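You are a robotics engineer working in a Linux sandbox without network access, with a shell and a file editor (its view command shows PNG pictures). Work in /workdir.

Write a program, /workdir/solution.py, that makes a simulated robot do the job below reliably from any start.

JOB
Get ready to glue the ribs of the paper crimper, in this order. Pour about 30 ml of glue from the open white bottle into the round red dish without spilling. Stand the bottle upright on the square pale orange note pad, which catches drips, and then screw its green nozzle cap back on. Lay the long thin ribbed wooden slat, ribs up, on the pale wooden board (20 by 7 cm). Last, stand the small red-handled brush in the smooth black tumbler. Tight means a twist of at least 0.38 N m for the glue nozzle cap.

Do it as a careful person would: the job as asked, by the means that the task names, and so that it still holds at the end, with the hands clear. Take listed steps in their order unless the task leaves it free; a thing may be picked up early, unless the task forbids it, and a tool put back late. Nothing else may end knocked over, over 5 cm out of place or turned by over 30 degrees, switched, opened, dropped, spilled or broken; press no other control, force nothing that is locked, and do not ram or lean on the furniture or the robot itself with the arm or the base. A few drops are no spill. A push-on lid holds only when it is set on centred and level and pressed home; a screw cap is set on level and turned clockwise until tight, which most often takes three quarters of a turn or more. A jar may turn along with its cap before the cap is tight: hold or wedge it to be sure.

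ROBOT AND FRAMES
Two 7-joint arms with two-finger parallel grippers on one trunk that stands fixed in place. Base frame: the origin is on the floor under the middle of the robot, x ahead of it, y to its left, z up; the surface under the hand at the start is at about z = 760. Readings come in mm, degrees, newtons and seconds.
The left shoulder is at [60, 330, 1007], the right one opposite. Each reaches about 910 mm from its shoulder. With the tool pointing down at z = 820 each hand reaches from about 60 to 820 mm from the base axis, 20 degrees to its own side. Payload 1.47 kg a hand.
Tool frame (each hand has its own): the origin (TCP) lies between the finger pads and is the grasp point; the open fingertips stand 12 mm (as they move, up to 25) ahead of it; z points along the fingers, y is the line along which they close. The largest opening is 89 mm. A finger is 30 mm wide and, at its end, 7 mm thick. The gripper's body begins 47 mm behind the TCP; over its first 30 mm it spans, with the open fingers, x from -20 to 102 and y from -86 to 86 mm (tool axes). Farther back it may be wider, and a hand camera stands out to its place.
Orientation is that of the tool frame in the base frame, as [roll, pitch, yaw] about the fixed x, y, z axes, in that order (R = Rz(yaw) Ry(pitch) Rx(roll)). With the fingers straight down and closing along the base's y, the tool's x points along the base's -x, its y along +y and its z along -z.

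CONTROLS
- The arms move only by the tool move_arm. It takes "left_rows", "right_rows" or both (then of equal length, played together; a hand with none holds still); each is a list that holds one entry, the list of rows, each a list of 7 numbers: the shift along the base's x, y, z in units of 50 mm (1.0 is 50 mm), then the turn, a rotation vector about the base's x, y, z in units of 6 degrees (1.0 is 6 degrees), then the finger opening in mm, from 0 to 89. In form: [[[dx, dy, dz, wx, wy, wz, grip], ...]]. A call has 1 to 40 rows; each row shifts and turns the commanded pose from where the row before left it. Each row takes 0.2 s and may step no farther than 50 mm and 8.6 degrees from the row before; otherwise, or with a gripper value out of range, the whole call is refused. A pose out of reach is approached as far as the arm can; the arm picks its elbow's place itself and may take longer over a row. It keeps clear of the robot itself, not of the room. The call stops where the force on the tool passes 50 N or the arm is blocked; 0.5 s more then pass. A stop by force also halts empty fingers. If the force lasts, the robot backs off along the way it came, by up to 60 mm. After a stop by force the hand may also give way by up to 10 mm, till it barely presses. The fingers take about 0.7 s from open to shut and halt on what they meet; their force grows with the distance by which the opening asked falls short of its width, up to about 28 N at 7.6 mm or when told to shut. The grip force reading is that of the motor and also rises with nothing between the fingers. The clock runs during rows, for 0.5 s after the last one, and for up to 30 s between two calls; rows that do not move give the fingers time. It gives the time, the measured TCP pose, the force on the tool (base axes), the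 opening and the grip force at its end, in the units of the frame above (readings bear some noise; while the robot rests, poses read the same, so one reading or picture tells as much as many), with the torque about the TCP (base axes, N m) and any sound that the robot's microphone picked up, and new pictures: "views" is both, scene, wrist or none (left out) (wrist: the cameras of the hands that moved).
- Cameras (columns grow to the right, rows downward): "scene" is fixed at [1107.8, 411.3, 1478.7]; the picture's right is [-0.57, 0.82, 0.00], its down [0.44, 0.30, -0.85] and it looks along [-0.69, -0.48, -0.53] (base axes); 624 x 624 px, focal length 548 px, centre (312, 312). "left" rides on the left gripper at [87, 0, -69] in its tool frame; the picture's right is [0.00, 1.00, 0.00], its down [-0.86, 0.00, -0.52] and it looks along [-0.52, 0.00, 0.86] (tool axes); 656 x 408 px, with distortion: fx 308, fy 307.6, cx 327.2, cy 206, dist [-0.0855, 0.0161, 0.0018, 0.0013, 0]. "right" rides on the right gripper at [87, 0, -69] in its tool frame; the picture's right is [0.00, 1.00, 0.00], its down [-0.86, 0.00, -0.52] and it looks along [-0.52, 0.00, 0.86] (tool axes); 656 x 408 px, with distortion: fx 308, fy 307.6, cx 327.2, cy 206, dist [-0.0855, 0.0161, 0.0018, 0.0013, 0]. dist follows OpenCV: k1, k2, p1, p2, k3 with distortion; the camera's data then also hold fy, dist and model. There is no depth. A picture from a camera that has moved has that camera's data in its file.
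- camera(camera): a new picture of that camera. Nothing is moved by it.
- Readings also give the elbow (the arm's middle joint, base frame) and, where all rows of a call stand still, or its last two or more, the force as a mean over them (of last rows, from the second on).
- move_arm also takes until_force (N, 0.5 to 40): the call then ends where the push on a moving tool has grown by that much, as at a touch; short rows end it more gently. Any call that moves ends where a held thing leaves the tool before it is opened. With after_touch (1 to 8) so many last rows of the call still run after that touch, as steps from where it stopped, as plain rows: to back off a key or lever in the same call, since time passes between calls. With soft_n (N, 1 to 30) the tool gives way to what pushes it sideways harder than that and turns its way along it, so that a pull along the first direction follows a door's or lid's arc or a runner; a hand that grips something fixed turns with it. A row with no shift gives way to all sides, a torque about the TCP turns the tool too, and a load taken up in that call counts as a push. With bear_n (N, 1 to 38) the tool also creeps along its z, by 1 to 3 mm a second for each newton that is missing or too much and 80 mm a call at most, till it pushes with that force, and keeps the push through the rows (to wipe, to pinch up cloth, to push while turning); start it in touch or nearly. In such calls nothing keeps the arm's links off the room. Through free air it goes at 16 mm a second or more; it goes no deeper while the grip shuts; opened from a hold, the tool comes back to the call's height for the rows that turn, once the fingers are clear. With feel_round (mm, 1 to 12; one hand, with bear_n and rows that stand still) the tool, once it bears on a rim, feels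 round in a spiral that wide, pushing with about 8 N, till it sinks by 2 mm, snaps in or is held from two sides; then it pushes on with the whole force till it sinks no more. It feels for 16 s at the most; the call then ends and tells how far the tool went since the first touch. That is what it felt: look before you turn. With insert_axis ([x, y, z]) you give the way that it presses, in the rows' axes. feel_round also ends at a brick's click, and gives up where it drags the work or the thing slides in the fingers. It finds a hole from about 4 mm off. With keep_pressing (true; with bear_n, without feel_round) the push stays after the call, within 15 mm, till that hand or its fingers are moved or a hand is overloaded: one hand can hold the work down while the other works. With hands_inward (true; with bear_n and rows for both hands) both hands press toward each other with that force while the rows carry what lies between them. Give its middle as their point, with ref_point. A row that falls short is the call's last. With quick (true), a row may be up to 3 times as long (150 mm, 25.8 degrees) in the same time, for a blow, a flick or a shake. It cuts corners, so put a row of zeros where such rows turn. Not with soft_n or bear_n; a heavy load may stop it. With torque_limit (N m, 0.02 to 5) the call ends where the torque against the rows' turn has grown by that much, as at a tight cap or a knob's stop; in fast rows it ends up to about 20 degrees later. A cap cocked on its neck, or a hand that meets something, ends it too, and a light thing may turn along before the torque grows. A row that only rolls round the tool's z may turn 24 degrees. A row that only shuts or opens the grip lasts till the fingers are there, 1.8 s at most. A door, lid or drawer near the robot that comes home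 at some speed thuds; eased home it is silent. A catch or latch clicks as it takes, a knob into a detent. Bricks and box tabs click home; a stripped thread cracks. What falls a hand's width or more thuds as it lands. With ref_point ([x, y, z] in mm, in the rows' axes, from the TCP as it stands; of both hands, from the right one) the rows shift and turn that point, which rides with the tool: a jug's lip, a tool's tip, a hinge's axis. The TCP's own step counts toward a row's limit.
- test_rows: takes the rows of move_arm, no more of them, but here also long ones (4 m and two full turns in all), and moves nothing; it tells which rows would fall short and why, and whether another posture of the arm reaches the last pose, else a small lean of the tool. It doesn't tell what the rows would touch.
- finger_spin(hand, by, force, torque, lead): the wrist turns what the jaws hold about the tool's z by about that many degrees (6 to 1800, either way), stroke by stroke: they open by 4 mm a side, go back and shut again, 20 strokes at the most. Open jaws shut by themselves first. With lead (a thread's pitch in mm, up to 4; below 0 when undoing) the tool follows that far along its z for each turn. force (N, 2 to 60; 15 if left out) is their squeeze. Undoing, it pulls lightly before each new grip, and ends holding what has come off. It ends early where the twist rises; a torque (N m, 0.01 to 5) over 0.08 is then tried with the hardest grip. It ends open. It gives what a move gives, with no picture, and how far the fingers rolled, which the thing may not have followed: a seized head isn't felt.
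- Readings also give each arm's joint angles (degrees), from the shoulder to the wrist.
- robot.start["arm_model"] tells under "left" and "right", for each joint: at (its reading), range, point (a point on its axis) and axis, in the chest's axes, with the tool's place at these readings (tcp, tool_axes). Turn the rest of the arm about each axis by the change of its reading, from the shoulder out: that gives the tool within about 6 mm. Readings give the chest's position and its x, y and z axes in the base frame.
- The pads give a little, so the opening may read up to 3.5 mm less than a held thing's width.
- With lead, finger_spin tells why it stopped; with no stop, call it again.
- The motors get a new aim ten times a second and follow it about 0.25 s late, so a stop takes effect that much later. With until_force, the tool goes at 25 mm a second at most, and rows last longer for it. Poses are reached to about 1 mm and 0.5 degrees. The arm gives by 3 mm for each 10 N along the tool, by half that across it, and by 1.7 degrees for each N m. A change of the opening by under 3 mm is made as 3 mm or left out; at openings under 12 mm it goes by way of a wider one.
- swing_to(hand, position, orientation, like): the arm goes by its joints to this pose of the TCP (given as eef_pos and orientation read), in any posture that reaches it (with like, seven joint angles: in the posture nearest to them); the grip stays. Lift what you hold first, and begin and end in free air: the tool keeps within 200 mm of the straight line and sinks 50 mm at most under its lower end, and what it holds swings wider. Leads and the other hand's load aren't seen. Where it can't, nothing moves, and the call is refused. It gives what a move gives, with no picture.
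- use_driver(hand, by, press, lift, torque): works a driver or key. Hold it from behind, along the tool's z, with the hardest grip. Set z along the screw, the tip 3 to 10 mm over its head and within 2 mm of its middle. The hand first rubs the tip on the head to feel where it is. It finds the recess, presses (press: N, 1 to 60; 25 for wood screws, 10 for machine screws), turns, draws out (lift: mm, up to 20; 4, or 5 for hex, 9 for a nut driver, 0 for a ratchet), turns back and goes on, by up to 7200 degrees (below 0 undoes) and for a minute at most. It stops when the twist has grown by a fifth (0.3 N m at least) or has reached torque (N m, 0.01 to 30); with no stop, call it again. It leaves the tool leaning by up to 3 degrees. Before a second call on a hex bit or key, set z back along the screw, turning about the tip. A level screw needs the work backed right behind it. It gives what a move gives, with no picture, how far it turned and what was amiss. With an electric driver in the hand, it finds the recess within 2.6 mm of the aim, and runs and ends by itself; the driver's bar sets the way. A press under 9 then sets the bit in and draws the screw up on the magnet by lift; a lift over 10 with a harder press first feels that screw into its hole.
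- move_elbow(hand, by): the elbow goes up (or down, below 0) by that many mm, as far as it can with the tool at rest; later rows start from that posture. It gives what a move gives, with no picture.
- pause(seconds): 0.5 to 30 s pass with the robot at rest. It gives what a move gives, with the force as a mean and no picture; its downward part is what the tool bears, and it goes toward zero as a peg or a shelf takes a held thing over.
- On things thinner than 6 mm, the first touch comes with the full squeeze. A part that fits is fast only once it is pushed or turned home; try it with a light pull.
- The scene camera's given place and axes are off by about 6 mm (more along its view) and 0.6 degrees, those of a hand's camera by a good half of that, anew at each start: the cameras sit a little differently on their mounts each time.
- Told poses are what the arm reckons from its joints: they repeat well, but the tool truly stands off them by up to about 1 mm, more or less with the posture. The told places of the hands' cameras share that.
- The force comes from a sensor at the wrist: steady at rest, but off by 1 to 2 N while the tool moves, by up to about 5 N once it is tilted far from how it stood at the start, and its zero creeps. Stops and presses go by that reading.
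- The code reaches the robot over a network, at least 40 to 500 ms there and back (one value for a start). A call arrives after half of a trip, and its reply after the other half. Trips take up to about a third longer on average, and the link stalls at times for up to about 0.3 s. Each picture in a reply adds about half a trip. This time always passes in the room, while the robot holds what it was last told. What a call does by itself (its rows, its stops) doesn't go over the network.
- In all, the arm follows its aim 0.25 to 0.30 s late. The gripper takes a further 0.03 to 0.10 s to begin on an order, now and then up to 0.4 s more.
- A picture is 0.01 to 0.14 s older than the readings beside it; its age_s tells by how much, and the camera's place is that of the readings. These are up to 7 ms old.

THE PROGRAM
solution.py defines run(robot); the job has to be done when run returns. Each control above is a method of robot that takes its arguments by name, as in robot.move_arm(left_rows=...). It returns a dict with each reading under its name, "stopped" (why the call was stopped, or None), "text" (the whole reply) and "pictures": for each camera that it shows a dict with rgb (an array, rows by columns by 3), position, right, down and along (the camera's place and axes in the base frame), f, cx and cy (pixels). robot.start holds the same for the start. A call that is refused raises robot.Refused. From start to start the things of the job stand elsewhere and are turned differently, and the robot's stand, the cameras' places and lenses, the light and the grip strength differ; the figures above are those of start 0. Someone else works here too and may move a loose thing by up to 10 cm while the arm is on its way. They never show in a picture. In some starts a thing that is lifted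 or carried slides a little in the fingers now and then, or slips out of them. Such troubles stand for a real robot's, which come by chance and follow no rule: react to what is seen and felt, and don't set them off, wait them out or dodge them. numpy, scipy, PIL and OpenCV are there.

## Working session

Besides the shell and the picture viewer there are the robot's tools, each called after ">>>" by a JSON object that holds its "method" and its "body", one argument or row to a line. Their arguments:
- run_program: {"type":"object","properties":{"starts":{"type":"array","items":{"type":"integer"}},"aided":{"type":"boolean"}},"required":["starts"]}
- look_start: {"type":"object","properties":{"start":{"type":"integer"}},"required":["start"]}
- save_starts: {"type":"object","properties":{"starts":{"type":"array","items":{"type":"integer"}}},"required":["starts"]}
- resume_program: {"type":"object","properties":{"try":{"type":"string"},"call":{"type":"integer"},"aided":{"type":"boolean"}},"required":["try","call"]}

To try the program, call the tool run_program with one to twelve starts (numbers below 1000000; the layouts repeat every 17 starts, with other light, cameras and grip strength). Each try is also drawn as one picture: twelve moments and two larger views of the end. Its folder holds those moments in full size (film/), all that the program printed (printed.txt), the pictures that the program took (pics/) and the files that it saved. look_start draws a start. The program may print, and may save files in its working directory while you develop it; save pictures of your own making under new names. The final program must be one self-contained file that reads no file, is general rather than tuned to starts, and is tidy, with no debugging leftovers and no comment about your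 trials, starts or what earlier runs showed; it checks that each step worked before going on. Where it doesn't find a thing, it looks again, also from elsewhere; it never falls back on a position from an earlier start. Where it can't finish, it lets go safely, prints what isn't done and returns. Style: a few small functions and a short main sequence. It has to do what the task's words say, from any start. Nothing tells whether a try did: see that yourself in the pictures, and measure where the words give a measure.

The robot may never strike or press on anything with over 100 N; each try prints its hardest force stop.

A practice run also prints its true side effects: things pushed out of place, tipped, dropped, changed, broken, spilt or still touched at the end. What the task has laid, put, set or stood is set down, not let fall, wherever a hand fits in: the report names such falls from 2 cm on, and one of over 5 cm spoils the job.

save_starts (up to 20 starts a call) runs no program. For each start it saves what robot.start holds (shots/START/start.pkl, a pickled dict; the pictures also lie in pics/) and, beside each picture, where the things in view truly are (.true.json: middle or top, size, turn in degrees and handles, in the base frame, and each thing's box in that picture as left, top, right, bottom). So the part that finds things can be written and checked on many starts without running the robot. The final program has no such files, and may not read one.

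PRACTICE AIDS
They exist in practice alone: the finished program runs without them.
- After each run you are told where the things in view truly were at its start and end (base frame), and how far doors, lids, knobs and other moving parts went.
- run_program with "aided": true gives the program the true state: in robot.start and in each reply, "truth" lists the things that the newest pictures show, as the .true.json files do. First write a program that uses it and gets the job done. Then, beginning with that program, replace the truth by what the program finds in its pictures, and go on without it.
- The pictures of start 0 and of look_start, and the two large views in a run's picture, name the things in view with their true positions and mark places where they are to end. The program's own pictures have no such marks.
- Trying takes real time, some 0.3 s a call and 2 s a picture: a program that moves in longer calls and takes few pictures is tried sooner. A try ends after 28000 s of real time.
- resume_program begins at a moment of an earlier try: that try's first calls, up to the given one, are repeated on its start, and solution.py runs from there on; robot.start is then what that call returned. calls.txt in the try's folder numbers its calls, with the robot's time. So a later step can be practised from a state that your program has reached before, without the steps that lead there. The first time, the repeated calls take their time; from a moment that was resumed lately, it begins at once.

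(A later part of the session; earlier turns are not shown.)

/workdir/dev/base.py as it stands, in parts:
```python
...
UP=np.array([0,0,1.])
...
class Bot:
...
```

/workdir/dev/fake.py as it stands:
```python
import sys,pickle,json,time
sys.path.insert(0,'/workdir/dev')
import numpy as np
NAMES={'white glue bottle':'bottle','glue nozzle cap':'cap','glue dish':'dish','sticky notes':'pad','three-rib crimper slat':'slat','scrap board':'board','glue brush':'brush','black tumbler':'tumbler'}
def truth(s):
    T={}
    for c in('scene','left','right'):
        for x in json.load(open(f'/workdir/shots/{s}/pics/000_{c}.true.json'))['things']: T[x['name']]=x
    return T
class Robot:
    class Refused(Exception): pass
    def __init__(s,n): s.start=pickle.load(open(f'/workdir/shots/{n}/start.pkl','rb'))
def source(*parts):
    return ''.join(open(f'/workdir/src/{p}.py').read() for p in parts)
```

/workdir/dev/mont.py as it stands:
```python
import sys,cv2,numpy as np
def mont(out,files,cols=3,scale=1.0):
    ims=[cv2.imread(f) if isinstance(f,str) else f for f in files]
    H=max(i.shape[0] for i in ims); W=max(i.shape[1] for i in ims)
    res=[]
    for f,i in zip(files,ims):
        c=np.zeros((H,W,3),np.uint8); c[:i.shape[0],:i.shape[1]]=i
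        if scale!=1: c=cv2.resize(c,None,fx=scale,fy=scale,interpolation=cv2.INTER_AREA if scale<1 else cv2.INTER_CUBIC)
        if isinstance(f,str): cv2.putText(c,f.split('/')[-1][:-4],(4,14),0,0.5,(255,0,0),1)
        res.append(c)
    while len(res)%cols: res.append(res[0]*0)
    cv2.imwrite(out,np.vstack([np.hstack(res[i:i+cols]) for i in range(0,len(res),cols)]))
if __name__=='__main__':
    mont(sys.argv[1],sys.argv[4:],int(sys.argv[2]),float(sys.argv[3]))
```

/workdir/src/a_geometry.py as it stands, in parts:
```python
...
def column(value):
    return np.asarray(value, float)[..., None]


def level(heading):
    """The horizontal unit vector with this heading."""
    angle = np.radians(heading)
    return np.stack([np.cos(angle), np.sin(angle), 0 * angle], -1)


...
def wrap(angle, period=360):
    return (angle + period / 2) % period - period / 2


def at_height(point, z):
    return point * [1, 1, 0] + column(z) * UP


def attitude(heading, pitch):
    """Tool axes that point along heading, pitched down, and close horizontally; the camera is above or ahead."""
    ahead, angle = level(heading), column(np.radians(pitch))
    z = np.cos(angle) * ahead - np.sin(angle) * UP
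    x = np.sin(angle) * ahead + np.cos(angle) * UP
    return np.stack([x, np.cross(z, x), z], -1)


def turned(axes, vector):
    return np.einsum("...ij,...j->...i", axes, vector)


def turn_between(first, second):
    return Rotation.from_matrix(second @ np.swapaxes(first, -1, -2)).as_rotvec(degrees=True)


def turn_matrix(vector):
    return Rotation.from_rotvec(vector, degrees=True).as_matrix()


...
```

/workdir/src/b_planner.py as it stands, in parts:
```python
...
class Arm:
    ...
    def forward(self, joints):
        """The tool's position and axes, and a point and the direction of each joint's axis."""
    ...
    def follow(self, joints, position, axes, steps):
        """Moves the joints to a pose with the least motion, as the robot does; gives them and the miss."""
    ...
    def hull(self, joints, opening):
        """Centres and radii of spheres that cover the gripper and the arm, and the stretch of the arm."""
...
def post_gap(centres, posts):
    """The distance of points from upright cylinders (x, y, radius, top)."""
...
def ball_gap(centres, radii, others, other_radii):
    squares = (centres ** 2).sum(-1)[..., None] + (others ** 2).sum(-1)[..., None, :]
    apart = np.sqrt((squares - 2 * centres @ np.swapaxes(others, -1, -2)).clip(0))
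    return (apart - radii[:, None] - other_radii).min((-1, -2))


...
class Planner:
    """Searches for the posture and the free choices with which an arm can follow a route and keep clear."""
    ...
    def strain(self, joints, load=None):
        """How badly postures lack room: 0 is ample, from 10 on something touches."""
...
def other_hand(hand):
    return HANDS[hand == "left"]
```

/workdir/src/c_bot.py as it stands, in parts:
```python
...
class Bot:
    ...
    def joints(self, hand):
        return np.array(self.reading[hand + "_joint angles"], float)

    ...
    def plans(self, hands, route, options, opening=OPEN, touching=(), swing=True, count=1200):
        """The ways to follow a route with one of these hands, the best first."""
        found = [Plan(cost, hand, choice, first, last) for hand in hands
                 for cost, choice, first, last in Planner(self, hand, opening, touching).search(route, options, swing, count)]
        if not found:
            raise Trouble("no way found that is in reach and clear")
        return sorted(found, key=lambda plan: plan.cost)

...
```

```bash
cd /workdir && cat > src/routes.py <<'E'

# ---------------------------------------------------------------- routes

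BOTTLE_HEIGHTS, BOTTLE_REACH = [0, 72, 108, 109, 126], [29, 29, 13, 15, 11.5]
BOTTLE_TOP, BOTTLE_GRIP = 126, 56
TURNS = np.arange(-150, 151, 10)
HEADINGS = np.arange(-180, 180, 10)


def approach(position, axes, back):
    """The poses that lead from high above, and then along the fingers, to a grasp."""
    before = position - back * axes[..., 2]
    return [(at_height(before, np.maximum(before[..., 2], HOVER)), axes), (before, axes), (position, axes)]


def balls_along(centre, direction, places, radii):
    """Spheres along a held thing, in the tool frame."""
    centres = centre[..., None, :] + column(places) * direction[..., None, :]
    return np.concatenate([centres, np.broadcast_to(column(radii), centres.shape[:-1] + (1,))], -1)


def pour_pose(dish, heading, pitch, tilt, grip=BOTTLE_GRIP):
    """The bottle's lip is over the dish's middle, as low as the dish's rim and the table allow."""
    heights = np.arange(BOTTLE_TOP + 1)
    bulge = np.interp(heights, BOTTLE_HEIGHTS, BOTTLE_REACH) - BOTTLE_REACH[-1]
    sine, cosine = np.sin(np.radians(tilt)), np.cos(np.radians(tilt))
    behind = (BOTTLE_TOP - heights) * sine - bulge * cosine + 4
    below = (BOTTLE_TOP - heights) * cosine + bulge * sine
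    lip = np.max(np.clip(58 + 55 - behind, 25, 58) + below)
    ahead = level(heading)
    axis, front = cosine * UP + sine * ahead, cosine * ahead - sine * UP
    position = dish - 4 * ahead + lip * UP - (BOTTLE_TOP - grip) * axis - BOTTLE_REACH[-1] * front
    return position, attitude(heading, pitch + tilt)


def bottle_route(bottle, dish, pad):
    def route(side, skew, pitch, to_dish, to_pad):
        heading = bottle.yaw + side + skew
        grasp, axes, high = bottle.foot + BOTTLE_GRIP * UP, attitude(heading, pitch), TABLE + 200
        pour = [pour_pose(dish.foot, heading + to_dish, pitch, tilt) for tilt in (0, 45, 75, 108)]
        over_dish = (at_height(pour[0][0], high), pour[0][1])
        leave = approach(pad.foot + (10 + BOTTLE_GRIP) * UP, attitude(heading + to_dish + to_pad, pitch), 70)[::-1]
        poses = approach(grasp, axes, 100) + [(at_height(grasp, high), axes), over_dish] + pour[1:]
        poses += [pour[1], over_dish, (at_height(leave[0][0], high), leave[0][1])] + leave
        upward = turned(np.swapaxes(axes, -1, -2), UP)
        load = balls_along(0 * upward, upward, [-30, 10, 55], [29, 29, 16])
        return {"poses": poses, "load": (range(3, 12), load),
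                "dislike": (skew / 25) ** 2 + abs(pitch - 25) / 30 + (abs(to_dish) + abs(to_pad)) / 600}
    return route, {"side": [0, 180], "skew": np.arange(-40, 41, 5), "pitch": [20, 25, 30, 35], "to_dish": TURNS, "to_pad": TURNS}


def hold_route(bottle):
    def route(side, skew, pitch):
        heading = bottle.yaw + side + skew
        grasp = bottle.foot + 45 * UP - 8 * level(heading)
        return {"poses": approach(grasp, attitude(heading, pitch), 90), "dislike": (skew / 12) ** 2 + (pitch - 12) / 10}
    return route, {"side": [0, 180], "skew": np.arange(-20, 21, 5), "pitch": [12, 15, 18, 22, 26]}


def pinch_route(point):
    def route(heading):
        return {"poses": approach(point, attitude(heading, 90), 110)}
    return route, {"heading": HEADINGS}


def screw_route(top, stroke):
    def route(heading):
        poses = approach(top + 20 * UP, attitude(heading, 90), 30)
        return {"poses": poses + [(top + 5 * UP, attitude(heading - turn, 90)) for turn in (0, stroke)]}
    return route, {"heading": HEADINGS}


def slat_route(slat, board):
    def route(side, along, lean, end, askew):
        heading, goal = slat.yaw + side, board.yaw + end
        grasp = slat.foot + 24 * UP + column(along) * level(heading)
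        place = board.foot + 36 * UP + column(along) * level(goal)
        poses = approach(grasp, attitude(heading, 90 + lean), 170)
        leave = approach(place, attitude(goal, 90 + lean), 40)[::-1]
        halfway = (at_height((grasp + place) / 2, TABLE + 180), attitude(heading + wrap(goal - heading) / 2 + askew, 90 + lean))
        poses += [(at_height(grasp, TABLE + 180), poses[-1][1]), halfway, (at_height(place, TABLE + 180), leave[0][1])] + leave
        lengthwise = turned(np.swapaxes(poses[2][1], -1, -2), level(heading))
        load = balls_along(22 * UP - column(along) * lengthwise, lengthwise, np.linspace(-135, 135, 9), 12)
        return {"poses": poses, "load": (range(3, 7), load), "dislike": (along / 60) ** 2 + (lean / 8) ** 2 + abs(wrap(goal - heading)) / 300}
    return route, {"side": [0, 180], "along": np.arange(-80, 81, 10), "lean": [0, 0, 0, -6, 6, -12, 12], "end": [0, 180], "askew": [0]}


def brush_route(brush, tumbler):
    """brush.yaw points from the handle to the bristles."""
    def route(side, lean, heading):
        grasp = brush.foot + 52 * level(brush.yaw) + 24 * UP
        axes = attitude(brush.yaw + side, 90 + np.where(side == 0, lean, -lean))
        standing = attitude(heading, lean) * np.where(column(side) == 0, [1, 1, 1], [-1, -1, 1])[..., None, :]
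        place = tumbler.foot + 145 * UP - 19 * standing[..., 2]
        poses = approach(grasp, axes, 130) + [(at_height(grasp, TABLE + 290), axes), (place + 145 * UP, standing), (place, standing)]
        poses += approach(place, standing, 50)[1::-1]
        lengthwise = turned(np.swapaxes(axes, -1, -2), level(brush.yaw))
        load = balls_along(19 * UP + 0 * lengthwise, lengthwise, np.linspace(-130, 20, 6), 10)
        return {"poses": poses, "load": (range(3, 6), load), "dislike": abs(lean - 10) / 20}
    return route, {"side": [0, 180], "lean": [0, 5, 10, 15, 20, 25], "heading": HEADINGS}

E
cat > dev/p2.py <<'E'
from fake import *
exec(source('a_geometry','b_planner','c_bot','routes'))
PARK={'left':[ 20,-40,-10,125,-10,80,90],'right':[20,-40,-10,125,-10,80,90]}
def setup(s):
    b=Bot(Robot(s)); T=truth(s)
    for k,n in NAMES.items():
        x=T[k]; b.things[n]=Thing(np.array([*x['centre'][:2],760.]),x['yaw'])
    for h,sg in(('left',1),('right',-1)):
        pl=b.plans([h],lambda hd:{'poses':[(np.array([330,sg*520,1100.]),attitude(hd,90))]},{'hd':[0]},count=200)[0]
        b.reading[h+'_joint angles']=pl.joints
    return b
def show(tag,f):
    t=time.time()
    try:
        pl=f()[0]; print(f'  {tag:6s} {time.time()-t:.1f}s cost {pl.cost:.2f} {pl.hand}',{k:int(v) for k,v in pl.choice.items()},pl.joints.round().astype(int)); return pl
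    except Trouble as e: print('  ',tag,'FAIL',time.time()-t)
if __name__=='__main__':
  for s in range(17):
    b=setup(s); t=b.things; print(s)
    pl=show('bottle',lambda:b.plans(HANDS,*bottle_route(t['bottle'],t['dish'],t['pad']),touching=['bottle','dish']))
    if pl:
        c=pl.choice; t['bottle']=Thing(t['pad'].foot+10*UP,t['bottle'].yaw+c['to_dish']+c['to_pad'])
    else: t['bottle']=Thing(t['pad'].foot+10*UP,0)
    pl=show('hold',lambda:b.plans(HANDS,*hold_route(t['bottle']),touching=['bottle'],count=400))
    if pl:
        o=other_hand(pl.hand)
        show('cap',lambda:b.plans([o],*pinch_route(t['cap'].foot+26*UP),opening=60,touching=['cap'],count=400))
        keep=dict(b.reading); b.reading[pl.hand+'_joint angles']=pl.last; b.reading[pl.hand+'_width']=40
        cap=t.pop('cap')
        show('screw',lambda:b.plans([o],*screw_route(t['bottle'].foot+130*UP,90),opening=38,touching=['bottle'],count=400))
        b.reading=keep
    show('slat',lambda:b.plans(HANDS,*slat_route(t['slat'],t['board']),opening=45,count=600))
    for d in(0,180):
        show('brush',lambda:b.plans(HANDS,*brush_route(Thing(t['brush'].foot,t['brush'].yaw+d),t['tumbler']),opening=45,touching=['tumbler'],count=600))
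E
python dev/p2.py
```

```text
0
  bottle 3.2s cost 4.51 right {'side': 180, 'skew': 0, 'pitch': 35, 'to_dish': 10, 'to_pad': -80} [   7   53   13   45   38  112 -116]
  hold   0.8s cost 2.74 left {'side': 180, 'skew': 0, 'pitch': 18} [ 73  26  -8  95 -45 113 137]
  cap    0.1s cost 0.13 right {'heading': 60} [ 28  -6  10 116   1  70 -22]
  screw  0.5s cost 5.87 right {'heading': 110} [ 33  24  25  81 -10  78 -52]
  slat   0.7s cost 0.39 right {'side': 0, 'along': -10, 'lean': 0, 'end': 0, 'askew': 0} [ -8  40  17  55 -11  87 -80]
  brush  1.9s cost 1.04 left {'side': 0, 'lean': 0, 'heading': -70} [ 46  25  28  79 -12  78   2]
  brush  1.8s cost 5.25 right {'side': 0, 'lean': 10, 'heading': 20} [116 -44 -44 133 -33  91 -22]
1
  bottle 3.1s cost 4.19 left {'side': 0, 'skew': 0, 'pitch': 35, 'to_dish': -20, 'to_pad': 0} [   3  -15    6  140   72   51 -109]
  hold   0.5s cost 2.81 left {'side': 0, 'skew': 5, 'pitch': 18} [ 73 -80 -74 166  -9  28 -69]
  cap    0.3s cost 2.08 right {'heading': 80} [ 61  -6 -22 116  -2  70 -39]
  screw  0.4s cost 4.73 right {'heading': 140} [ 79  -2 -28 112  -1  70 -89]
  slat   0.7s cost 0.46 right {'side': 180, 'along': 10, 'lean': 0, 'end': 0, 'askew': 0} [ 28  21 -24  84   9  76 -77]
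  brush  0.7s cost 0.15 right {'side': 0, 'lean': 10, 'heading': 90} [ 33 -31   5 137  -4  81 -40]
  brush  1.3s cost 4.75 right {'side': 180, 'lean': 0, 'heading': 80} [ 83 -80 -36 147 -37 107 -15]
2
  bottle 2.4s cost 6.75 left {'side': 180, 'skew': -40, 'pitch': 35, 'to_dish': -40, 'to_pad': -10} [116 -47 -96 121 -19  13 -39]
  hold   0.6s cost 2.58 right {'side': 0, 'skew': 0, 'pitch': 18} [ 89 -85 -81 126 -10  81 -82]
  cap    0.1s cost 0.17 left {'heading': -70} [ 16  17  33  91  -9  75 -20]
  screw  0.4s cost 4.41 left {'heading': -20} [47 18 14 88 -4 75 41]
  slat   0.6s cost 0.58 right {'side': 180, 'along': 0, 'lean': 0, 'end': 0, 'askew': 0} [ 43  41 -33  56  21  88  27]
  brush  1.2s cost 0.39 right {'side': 180, 'lean': 10, 'heading': 120} [ 39 -46 -20 146 -24  74  70]
  brush  0.4s cost 0.36 right {'side': 0, 'lean': 10, 'heading': 130} [ 22  -7 -32 115   2  80  30]
3
  bottle 2.4s cost 4.24 left {'side': 0, 'skew': 0, 'pitch': 35, 'to_dish': -10, 'to_pad': -40} [-41  83 100  61 -40  75 -63]
  hold   0.8s cost 2.71 left {'side': 180, 'skew': 0, 'pitch': 18} [ 70   5  -3 125 -59  97 135]
  cap    0.1s cost 0.13 right {'heading': 50} [ 24  -3   6 113   0  70 -20]
  screw  0.5s cost 5.49 right {'heading': 90} [ 36  36  26  62 -15  85 -31]
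  slat   1.2s cost 9.78 right {'side': 180, 'along': 0, 'lean': -6, 'end': 180, 'askew': 0} [  5  46 -14  44  16  90 -84]
  brush  1.3s cost 0.17 right {'side': 0, 'lean': 10, 'heading': 100} [ 35  -2 -12 113 -11  71 -79]
  brush  0.6s cost 0.20 right {'side': 0, 'lean': 10, 'heading': -30} [  7   3 -12 106  10  75  66]
4
  bottle 3.1s cost 4.36 right {'side': 0, 'skew': 10, 'pitch': 35, 'to_dish': -10, 'to_pad': 30} [ 34  -1  26 125 -66  58 112]
  hold   0.7s cost 3.00 right {'side': 0, 'skew': 0, 'pitch': 18} [ 30  31  76 117 -89 109 132]
  cap    0.1s cost 0.16 left {'heading': -80} [ 32   8  16 101  -2  72 -31]
  screw  0.5s cost 5.08 left {'heading': 40} [-26 -40  47 132  29  79  47]
  slat   0.8s cost 0.31 right {'side': 180, 'along': 0, 'lean': 0, 'end': 0, 'askew': 0} [-12  24  27  80 -11  78 -75]
  brush  0.6s cost 0.26 right {'side': 180, 'lean': 10, 'heading': 80} [ 38 -31  -2 138 -10  79 126]
  brush  1.4s cost 0.64 right {'side': 0, 'lean': 15, 'heading': 0} [ 61 -73 -48 142 -33  92 122]
5
  bottle 2.9s cost 4.20 left {'side': 180, 'skew': 0, 'pitch': 35, 'to_dish': -50, 'to_pad': 20} [ 68 -76 -65 156 -18  49 -58]
  hold   0.7s cost 2.65 left {'side': 180, 'skew': 0, 'pitch': 18} [ -10   22    9  103   57   99 -130]
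  cap    0.1s cost 0.56 right {'heading': 110} [ 50  -6 -11 116  -1  70 -70]
  screw  0.5s cost 4.73 right {'heading': 110} [  7  16  41  94 -11  74 -59]
  slat   1.0s cost 5.46 left {'side': 0, 'along': 40, 'lean': 12, 'end': 0, 'askew': 0} [ 22  45 -17  47  24  87 100]
  brush  0.6s cost 0.12 right {'side': 0, 'lean': 10, 'heading': 110} [ 30 -19   2 128  -5  79 -35]
  brush  1.3s cost 0.85 right {'side': 180, 'lean': 5, 'heading': 90} [ 75 -75 -41 145 -38  97 -15]
6
  bottle 2.6s cost 4.86 left {'side': 0, 'skew': 10, 'pitch': 35, 'to_dish': 120, 'to_pad': -70} [  15   72   95   48  -61  159 -159]
  hold   0.7s cost 2.64 right {'side': 0, 'skew': 0, 'pitch': 18} [ -10   30   37   96   32  112 -133]
  cap    0.1s cost 0.15 left {'heading': -80} [  7   1  36 109  -1  70 -36]
  screw  0.5s cost 5.11 left {'heading': 30} [ -6 -29  56 124  24  75  70]
  slat   0.6s cost 0.50 right {'side': 0, 'along': -20, 'lean': 0, 'end': 0, 'askew': 0} [ 33  40 -25  56  16  87 -71]
  brush  1.8s cost 0.89 right {'side': 180, 'lean': 5, 'heading': 100} [-97  78 138 145 -42 100  -1]
  brush  0.5s cost 0.26 left {'side': 180, 'lean': 10, 'heading': 60} [  9  28  57  88 -16  71 -53]
7
  bottle 3.1s cost 4.41 right {'side': 180, 'skew': -5, 'pitch': 35, 'to_dish': 30, 'to_pad': -90} [ 61  35   3  74 -56  87 112]
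  hold   0.7s cost 2.73 right {'side': 0, 'skew': 0, 'pitch': 18} [ 71 -81 -76 159  -8  41 -73]
  cap    0.3s cost 2.62 left {'heading': -30} [48 15 -5 91  1 74 13]
  screw  0.4s cost 5.83 left {'heading': -50} [ 60   6  -8 103   1  71   2]
  slat   0.9s cost 2.81 right {'side': 180, 'along': -70, 'lean': -6, 'end': 180, 'askew': 0} [ 46  51 -59  53  43  87 -12]
  brush  0.7s cost 0.20 right {'side': 0, 'lean': 10, 'heading': 80} [ 42 -29  -9 137 -15  70 -94]
  brush  0.7s cost 0.16 right {'side': 0, 'lean': 10, 'heading': -20} [  9  -7  -8 116   7  77  46]
8
  bottle 2.8s cost 4.44 right {'side': 180, 'skew': 0, 'pitch': 35, 'to_dish': 100, 'to_pad': -50} [ 32 -24 -22 148  80   7 -96]
  hold   0.7s cost 2.66 left {'side': 0, 'skew': 0, 'pitch': 18} [  50  -37  -59  151   41   75 -120]
  cap    0.1s cost 0.16 right {'heading': 30} [ 67  -4 -37 113  -2  70   2]
  screw  0.6s cost 5.14 right {'heading': 120} [ 41   2  19 108  -1  70 -60]
  slat   0.7s cost 0.45 right {'side': 0, 'along': 0, 'lean': 0, 'end': 180, 'askew': 0} [ 34  38 -47  67  27  85  82]
  brush  0.9s cost 0.25 left {'side': 180, 'lean': 10, 'heading': 20} [ 69   6 -19 105  12  66 -67]
  brush  1.2s cost 0.44 right {'side': 180, 'lean': 5, 'heading': 70} [ 89 -71 -41 145 -39  94  -1]
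9
  bottle 2.3s cost 5.59 left {'side': 0, 'skew': 25, 'pitch': 35, 'to_dish': -40, 'to_pad': -100} [ -27   79  113  137 -120  110   95]
  hold   0.7s cost 4.63 left {'side': 180, 'skew': 10, 'pitch': 15} [  45   72   96  105 -101  164  149]
  cap    0.1s cost 0.13 right {'heading': 60} [ 49  -6 -10 116  -1  70 -21]
   screw FAIL 0.21583342552185059
  slat   1.6s cost 0.80 right {'side': 180, 'along': -20, 'lean': 0, 'end': 0, 'askew': 0} [ 14  39   6  54  -4  87 -77]
  brush  0.7s cost 0.13 right {'side': 0, 'lean': 10, 'heading': -40} [  8 -20 -13 128  -4  82   5]
  brush  1.5s cost 5.82 right {'side': 180, 'lean': 0, 'heading': 80} [ 73 -87 -36 147 -39 113  61]
10
  bottle 2.7s cost 4.47 left {'side': 180, 'skew': 10, 'pitch': 35, 'to_dish': 50, 'to_pad': 30} [ 53  22 -15  98 -63  43  97]
  hold   0.6s cost 2.90 left {'side': 0, 'skew': 5, 'pitch': 18} [ -58  -58   47  163   92  123 -130]
  cap    0.1s cost 0.16 right {'heading': 30} [ 49  -6 -10 116  -1  70  10]
  screw  0.5s cost 5.85 right {'heading': 130} [101 -16 -42 122 -11  71 -66]
  slat   1.1s cost 0.69 right {'side': 0, 'along': -30, 'lean': 0, 'end': 180, 'askew': 0} [ 33  39 -25  58  15  86  21]
  brush  0.6s cost 0.30 left {'side': 180, 'lean': 10, 'heading': 70} [ -6  39  79  89 -28  84 -92]
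  brush  1.1s cost 0.30 left {'side': 180, 'lean': 10, 'heading': -70} [ 73   5   1 105 -11  71  92]
11
  bottle 2.5s cost 4.27 right {'side': 0, 'skew': 0, 'pitch': 35, 'to_dish': 60, 'to_pad': -20} [-25  61  63  62   2  60 -76]
  hold   0.8s cost 2.64 right {'side': 0, 'skew': 0, 'pitch': 18} [111 -83 -84 104 -10  91 -86]
  cap    0.4s cost 0.89 left {'heading': 10} [ 65  16 -25  91   7  74  49]
  screw  0.5s cost 4.42 left {'heading': -10} [ 69  22 -20  83   7  77  39]
  slat   0.6s cost 0.44 right {'side': 0, 'along': 10, 'lean': 0, 'end': 180, 'askew': 0} [ 10  36  12  60  -7  85 120]
  brush  1.9s cost 0.55 right {'side': 0, 'lean': 5, 'heading': 50} [  28  -40  -16  144  -13   71 -145]
  brush  1.0s cost 0.31 right {'side': 0, 'lean': 10, 'heading': 30} [ 14   0 -16 109   2  81  14]
12
  bottle 2.3s cost 4.25 left {'side': 180, 'skew': 0, 'pitch': 35, 'to_dish': 10, 'to_pad': 10} [ 80  47 -16  57 -43  87 104]
  hold   0.5s cost 2.62 left {'side': 0, 'skew': 0, 'pitch': 18} [ -44    2   33  126   40  112 -147]
  cap    0.1s cost 0.14 right {'heading': 50} [ 34  -6   5 116   0  70 -12]
  screw  0.4s cost 6.23 right {'heading': 90} [ 15  13  58 100 -12  73 -15]
  slat   0.7s cost 0.29 right {'side': 180, 'along': 0, 'lean': 0, 'end': 180, 'askew': 0} [ 37  31 -24  70  12  81 -78]
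  brush  0.9s cost 0.52 right {'side': 0, 'lean': 15, 'heading': -30} [  5 -34   1 142  16  75  80]
  brush  0.5s cost 0.16 right {'side': 0, 'lean': 10, 'heading': 90} [ 45 -19   3 128  -7  77 -51]
13
  bottle 2.7s cost 4.22 right {'side': 0, 'skew': 0, 'pitch': 35, 'to_dish': 20, 'to_pad': 0} [-73  57 103 130   1  67 -89]
  hold   0.7s cost 3.45 right {'side': 180, 'skew': 10, 'pitch': 18} [ 37  25  58 111 -77 110 135]
  cap    0.4s cost 0.65 left {'heading': -40} [ 56   8  -9 101   1  72   6]
  screw  0.5s cost 5.46 left {'heading': 20} [-13 -11  49 117   9  70  52]
  slat   0.6s cost 0.32 right {'side': 0, 'along': 0, 'lean': 0, 'end': 180, 'askew': 0} [ 24  36 -11  61   7  84 -70]
  brush  0.6s cost 0.12 right {'side': 0, 'lean': 10, 'heading': 80} [  0  -3 -12 112   2  81  13]
  brush  1.4s cost 0.35 right {'side': 0, 'lean': 10, 'heading': 60} [  73  -77  -39  146  -50  101 -105]
14
  bottle 3.0s cost 5.65 left {'side': 0, 'skew': -25, 'pitch': 35, 'to_dish': -90, 'to_pad': -50} [  37   70   81   46 -120  128  110]
  hold   0.7s cost 3.01 left {'side': 0, 'skew': 0, 'pitch': 18} [ 74 -72 -53 160 161 -15 148]
  cap    0.1s cost 0.20 right {'heading': -10} [ 13  -6  25 116   3  70  46]
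  screw  0.5s cost 4.75 right {'heading': 160} [  80   -2  -28  111   -1   70 -107]
  slat   0.6s cost 0.36 right {'side': 180, 'along': 0, 'lean': 0, 'end': 180, 'askew': 0} [ 43  41 -50  63  30  88 -80]
  brush  1.2s cost 0.56 left {'side': 0, 'lean': 10, 'heading': -60} [ 29  49  78  73 -57  96 -68]
  brush  1.4s cost 0.29 right {'side': 0, 'lean': 10, 'heading': 70} [-75 -52  67 115  41 100 -34]
15
  bottle 3.1s cost 5.18 right {'side': 180, 'skew': -25, 'pitch': 35, 'to_dish': 20, 'to_pad': 10} [   3   49   -8   53   59   93 -106]
  hold   0.7s cost 4.05 left {'side': 0, 'skew': -5, 'pitch': 15} [ 45 -63 -49 162 163  -1 152]
  cap    0.2s cost 0.17 right {'heading': 10} [ 16  -3  14 113   1  70  19]
   screw FAIL 0.21550655364990234
  slat   1.2s cost 8.13 right {'side': 0, 'along': -10, 'lean': 0, 'end': 0, 'askew': 0} [  7  49  -3  37   2  94 -90]
  brush  0.7s cost 0.23 right {'side': 180, 'lean': 10, 'heading': 100} [  6 -10  23 121  -6  68  88]
  brush  0.7s cost 0.19 right {'side': 0, 'lean': 10, 'heading': -10} [ 22   3 -19 106  10  77  57]
16
  bottle 3.0s cost 4.19 left {'side': 0, 'skew': 5, 'pitch': 35, 'to_dish': 40, 'to_pad': 10} [ -44  -12   28  131   42  103 -142]
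  hold   0.9s cost 7.01 right {'side': 180, 'skew': -15, 'pitch': 12} [  46    8  -19  125   99   67 -132]
  cap    0.1s cost 0.14 left {'heading': -70} [  2   1  41 109  -1  70 -26]
  screw  0.2s cost 0.10 left {'heading': -40} [  3 -14  16 124   4  70 -23]
  slat   0.7s cost 0.26 right {'side': 0, 'along': 0, 'lean': 0, 'end': 0, 'askew': 0} [ 14  26  -4  76   2  79 -90]
  brush  0.7s cost 0.35 right {'side': 0, 'lean': 10, 'heading': 100} [-38 -39  19 141  20  83  49]
  brush  1.1s cost 0.28 left {'side': 180, 'lean': 10, 'heading': 50} [ 17  25  60  93 -23  65   4]
```

```bash
cd /workdir && cat > dev/p3.py <<'E'
from p2 import *
def explain(b,pl,route,opening=89,touching=()):
    P=Planner(b,pl.hand,opening,touching); r=route(**pl.choice); q=pl.joints[None]
    for k,(p,R) in enumerate(r['poses']):
        p0,R0=P.arm.forward(q)[:2]; w=turn_between(R0,R[None])
        for s in np.linspace(0.1,1,10): q,m=P.arm.follow(q,p0+s*(p-p0),turn_matrix(s*w)@R0,3)
        c,rad,st=P.arm.hull(q,opening); body,br=c[:,FINGERS:],rad[FINGERS:]; tool=slice(0,len(rad)-11)
        f=lambda a:f'{a.min():.0f}@{a.argmin()}'
        print(k,'posts',f(post_gap(c,P.posts)-rad),'trunk',f(post_gap(c[:,:-4],TRUNK)-rad[:-4]),'table',f(body[...,2]-br-TABLE),'self',ball_gap(c[:,tool],rad[tool],c[:,-6:],rad[-6:]).round(),'touched',f(post_gap(body,P.touched)-br),'other',ball_gap(c,rad,*P.other).round(),'st',st.round(),q.round().astype(int),P.strain(q).round(2))
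if __name__=='__main__':
    b=setup(12); t=b.things
    ro,op=bottle_route(t['bottle'],t['dish'],t['pad']); pl=b.plans(HANDS,ro,op,touching=['bottle','dish'])[0]; print(pl); explain(b,pl,ro,touching=['bottle','dish'])
    b=setup(3); t=b.things
    ro,op=slat_route(t['slat'],t['board']); pl=b.plans(HANDS,ro,op,opening=45)[0]; print(pl); explain(b,pl,ro,45)
E
cd dev; python p3.py
```

```text
Plan(cost=np.float64(4.478016744748791), hand='left', choice={'side': np.int64(180), 'skew': np.int64(-10), 'pitch': np.int64(35), 'to_dish': np.int64(50), 'to_pad': np.int64(10)}, joints=array([ 62.21390027,  34.14953803,  12.5180155 ,  77.17324627,
       -62.83000857,  82.48671488, 109.8275472 ]), last=array([ 56.11434227,   5.42290838,  16.05711631, 111.81977519,
       -25.60387409, 112.88650871, 153.83149279]))
0 posts 203@1 trunk 135@25 table 250@9 self [224.] touched 144@1 other [143.] st [578.] [[ 62  34  13  77 -63  82 110]] [0.]
1 posts 92@1 trunk 82@18 table 114@9 self [221.] touched 79@11 other [169.] st [563.] [[ 62  43  11  83 -67  74 123]] [0.]
2 posts 65@7 trunk 161@18 table 56@9 self [215.] touched -2@11 other [206.] st [568.] [[ 56  50   7  81 -71  65 123]] [3.22]
3 posts 170@1 trunk 175@25 table 200@9 self [220.] touched 63@5 other [158.] st [571.] [[ 55  37  10  80 -66  72 111]] [0.]
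4 posts 98@0 trunk 172@25 table 200@9 self [215.] touched 151@2 other [264.] st [489.] [[ 53  18   7 105 -41  98 140]] [0.]
5 posts 51@0 trunk 211@25 table 122@1 self [204.] touched 89@1 other [382.] st [402.] [[ 40   8   6 127 -13  50 125]] [0.]
6 posts 32@0 trunk 206@22 table 104@11 self [191.] touched 58@11 other [468.] st [362.] [[ 30   5   8 136  31  37  83]] [0.]
7 posts 42@0 trunk 177@21 table 43@11 self [210.] touched -2@11 other [501.] st [365.] [[ 18  11   5 135  68  58  41]] [3.46]
8 posts 51@0 trunk 213@25 table 122@1 self [204.] touched 89@1 other [382.] st [402.] [[ 38   8   8 127 -13  50 125]] [0.]
9 posts 98@0 trunk 175@25 table 200@9 self [213.] touched 151@2 other [264.] st [489.] [[ 51  18   9 105 -42  98 140]] [0.]
10 posts 214@0 trunk 136@23 table 200@9 self [191.] touched 170@0 other [260.] st [399.] [[ 54  -1  13 127 -27 102 154]] [0.]
11 posts 133@6 trunk 149@1 table 66@9 self [224.] touched 47@0 other [281.] st [375.] [[ 54  15  12 133 -30  84 165]] [2.55]
12 posts 128@6 trunk 134@24 table 107@9 self [204.] touched 91@0 other [224.] st [427.] [[ 57  18  14 121 -27  94 164]] [1.94]
13 posts 240@0 trunk 118@23 table 250@9 self [161.] touched 223@0 other [217.] st [465.] [[ 57   5  15 112 -26 113 154]] [0.]
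Plan(cost=np.float64(9.771382009518309), hand='right', choice={'side': np.int64(180), 'along': np.int64(0), 'lean': np.int64(-6), 'end': np.int64(180), 'askew': np.int64(0)}, joints=array([  2.04047104,  45.39114198,  -6.00391421,  44.50423494,
        10.21935197,  89.44042658, -82.18386696]), last=array([ 41.11378096,  19.25292932, -41.8789829 ,  90.71695271,
         6.9659151 ,  75.00403249,  90.02094257]))
0 posts 202@1 trunk 282@25 table 269@25 self [226.] touched 937@25 other [515.] st [637.] [[  2  45  -6  45  10  89 -82]] [3.79]
1 posts 177@1 trunk 287@25 table 223@1 self [222.] touched 937@25 other [512.] st [618.] [[  3  43  -6  59  10  78 -84]] [0.]
2 posts 125@15 trunk 278@25 table 54@1 self [209.] touched 937@25 other [514.] st [591.] [[  5  51  -5  72  12  56 -85]] [0.]
3 posts 161@1 trunk 286@25 table 210@1 self [222.] touched 937@25 other [510.] st [617.] [[  4  44  -6  59  10  77 -82]] [0.]
4 posts 130@1 trunk 296@25 table 210@1 self [211.] touched 937@25 other [481.] st [539.] [[ 23  26 -24  91  11  60   2]] [0.]
5 posts 134@0 trunk 296@25 table 210@1 self [215.] touched 937@25 other [462.] st [510.] [[ 40  22 -40  99   9  64  89]] [0.]
6 posts 74@14 trunk 276@25 table 66@1 self [199.] touched 937@25 other [453.] st [480.] [[ 36  34 -34 108  17  46  85]] [0.]
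7 posts 78@13 trunk 281@25 table 106@1 self [204.] touched 937@25 other [454.] st [485.] [[ 38  30 -36 106  15  50  87]] [0.]
8 posts 166@0 trunk 288@25 table 280@1 self [221.] touched 937@25 other [465.] st [539.] [[ 41  19 -41  91   7  75  90]] [0.]
```

```bash
cd /workdir; P=runs/005_start12/pics; ls $P | grep png | tr '\n' ' '; python dev/mont.py my/m.png 3 0.9 $P/038_right.png $P/043_right.png $P/054_right.png $P/104_right.png $P/109_right.png $P/113_right.png $P/157_right.png $P/168_right.png $P/147_left.png
```

```text
037_left.png 038_right.png 043_right.png 045_right.png 047_right.png 050_right.png 052_right.png 054_right.png 058_right.png 061_right.png 064_right.png 065_left.png 091_left.png 102_right.png 104_right.png 107_right.png 109_right.png 111_right.png 113_right.png 117_right.png 119_right.png 122_right.png 123_left.png 147_left.png 157_right.png 160_right.png 162_right.png 164_right.png 166_right.png 168_right.png 171_right.png 174_right.png 176_right.png 177_left.png 201_left.png 
```

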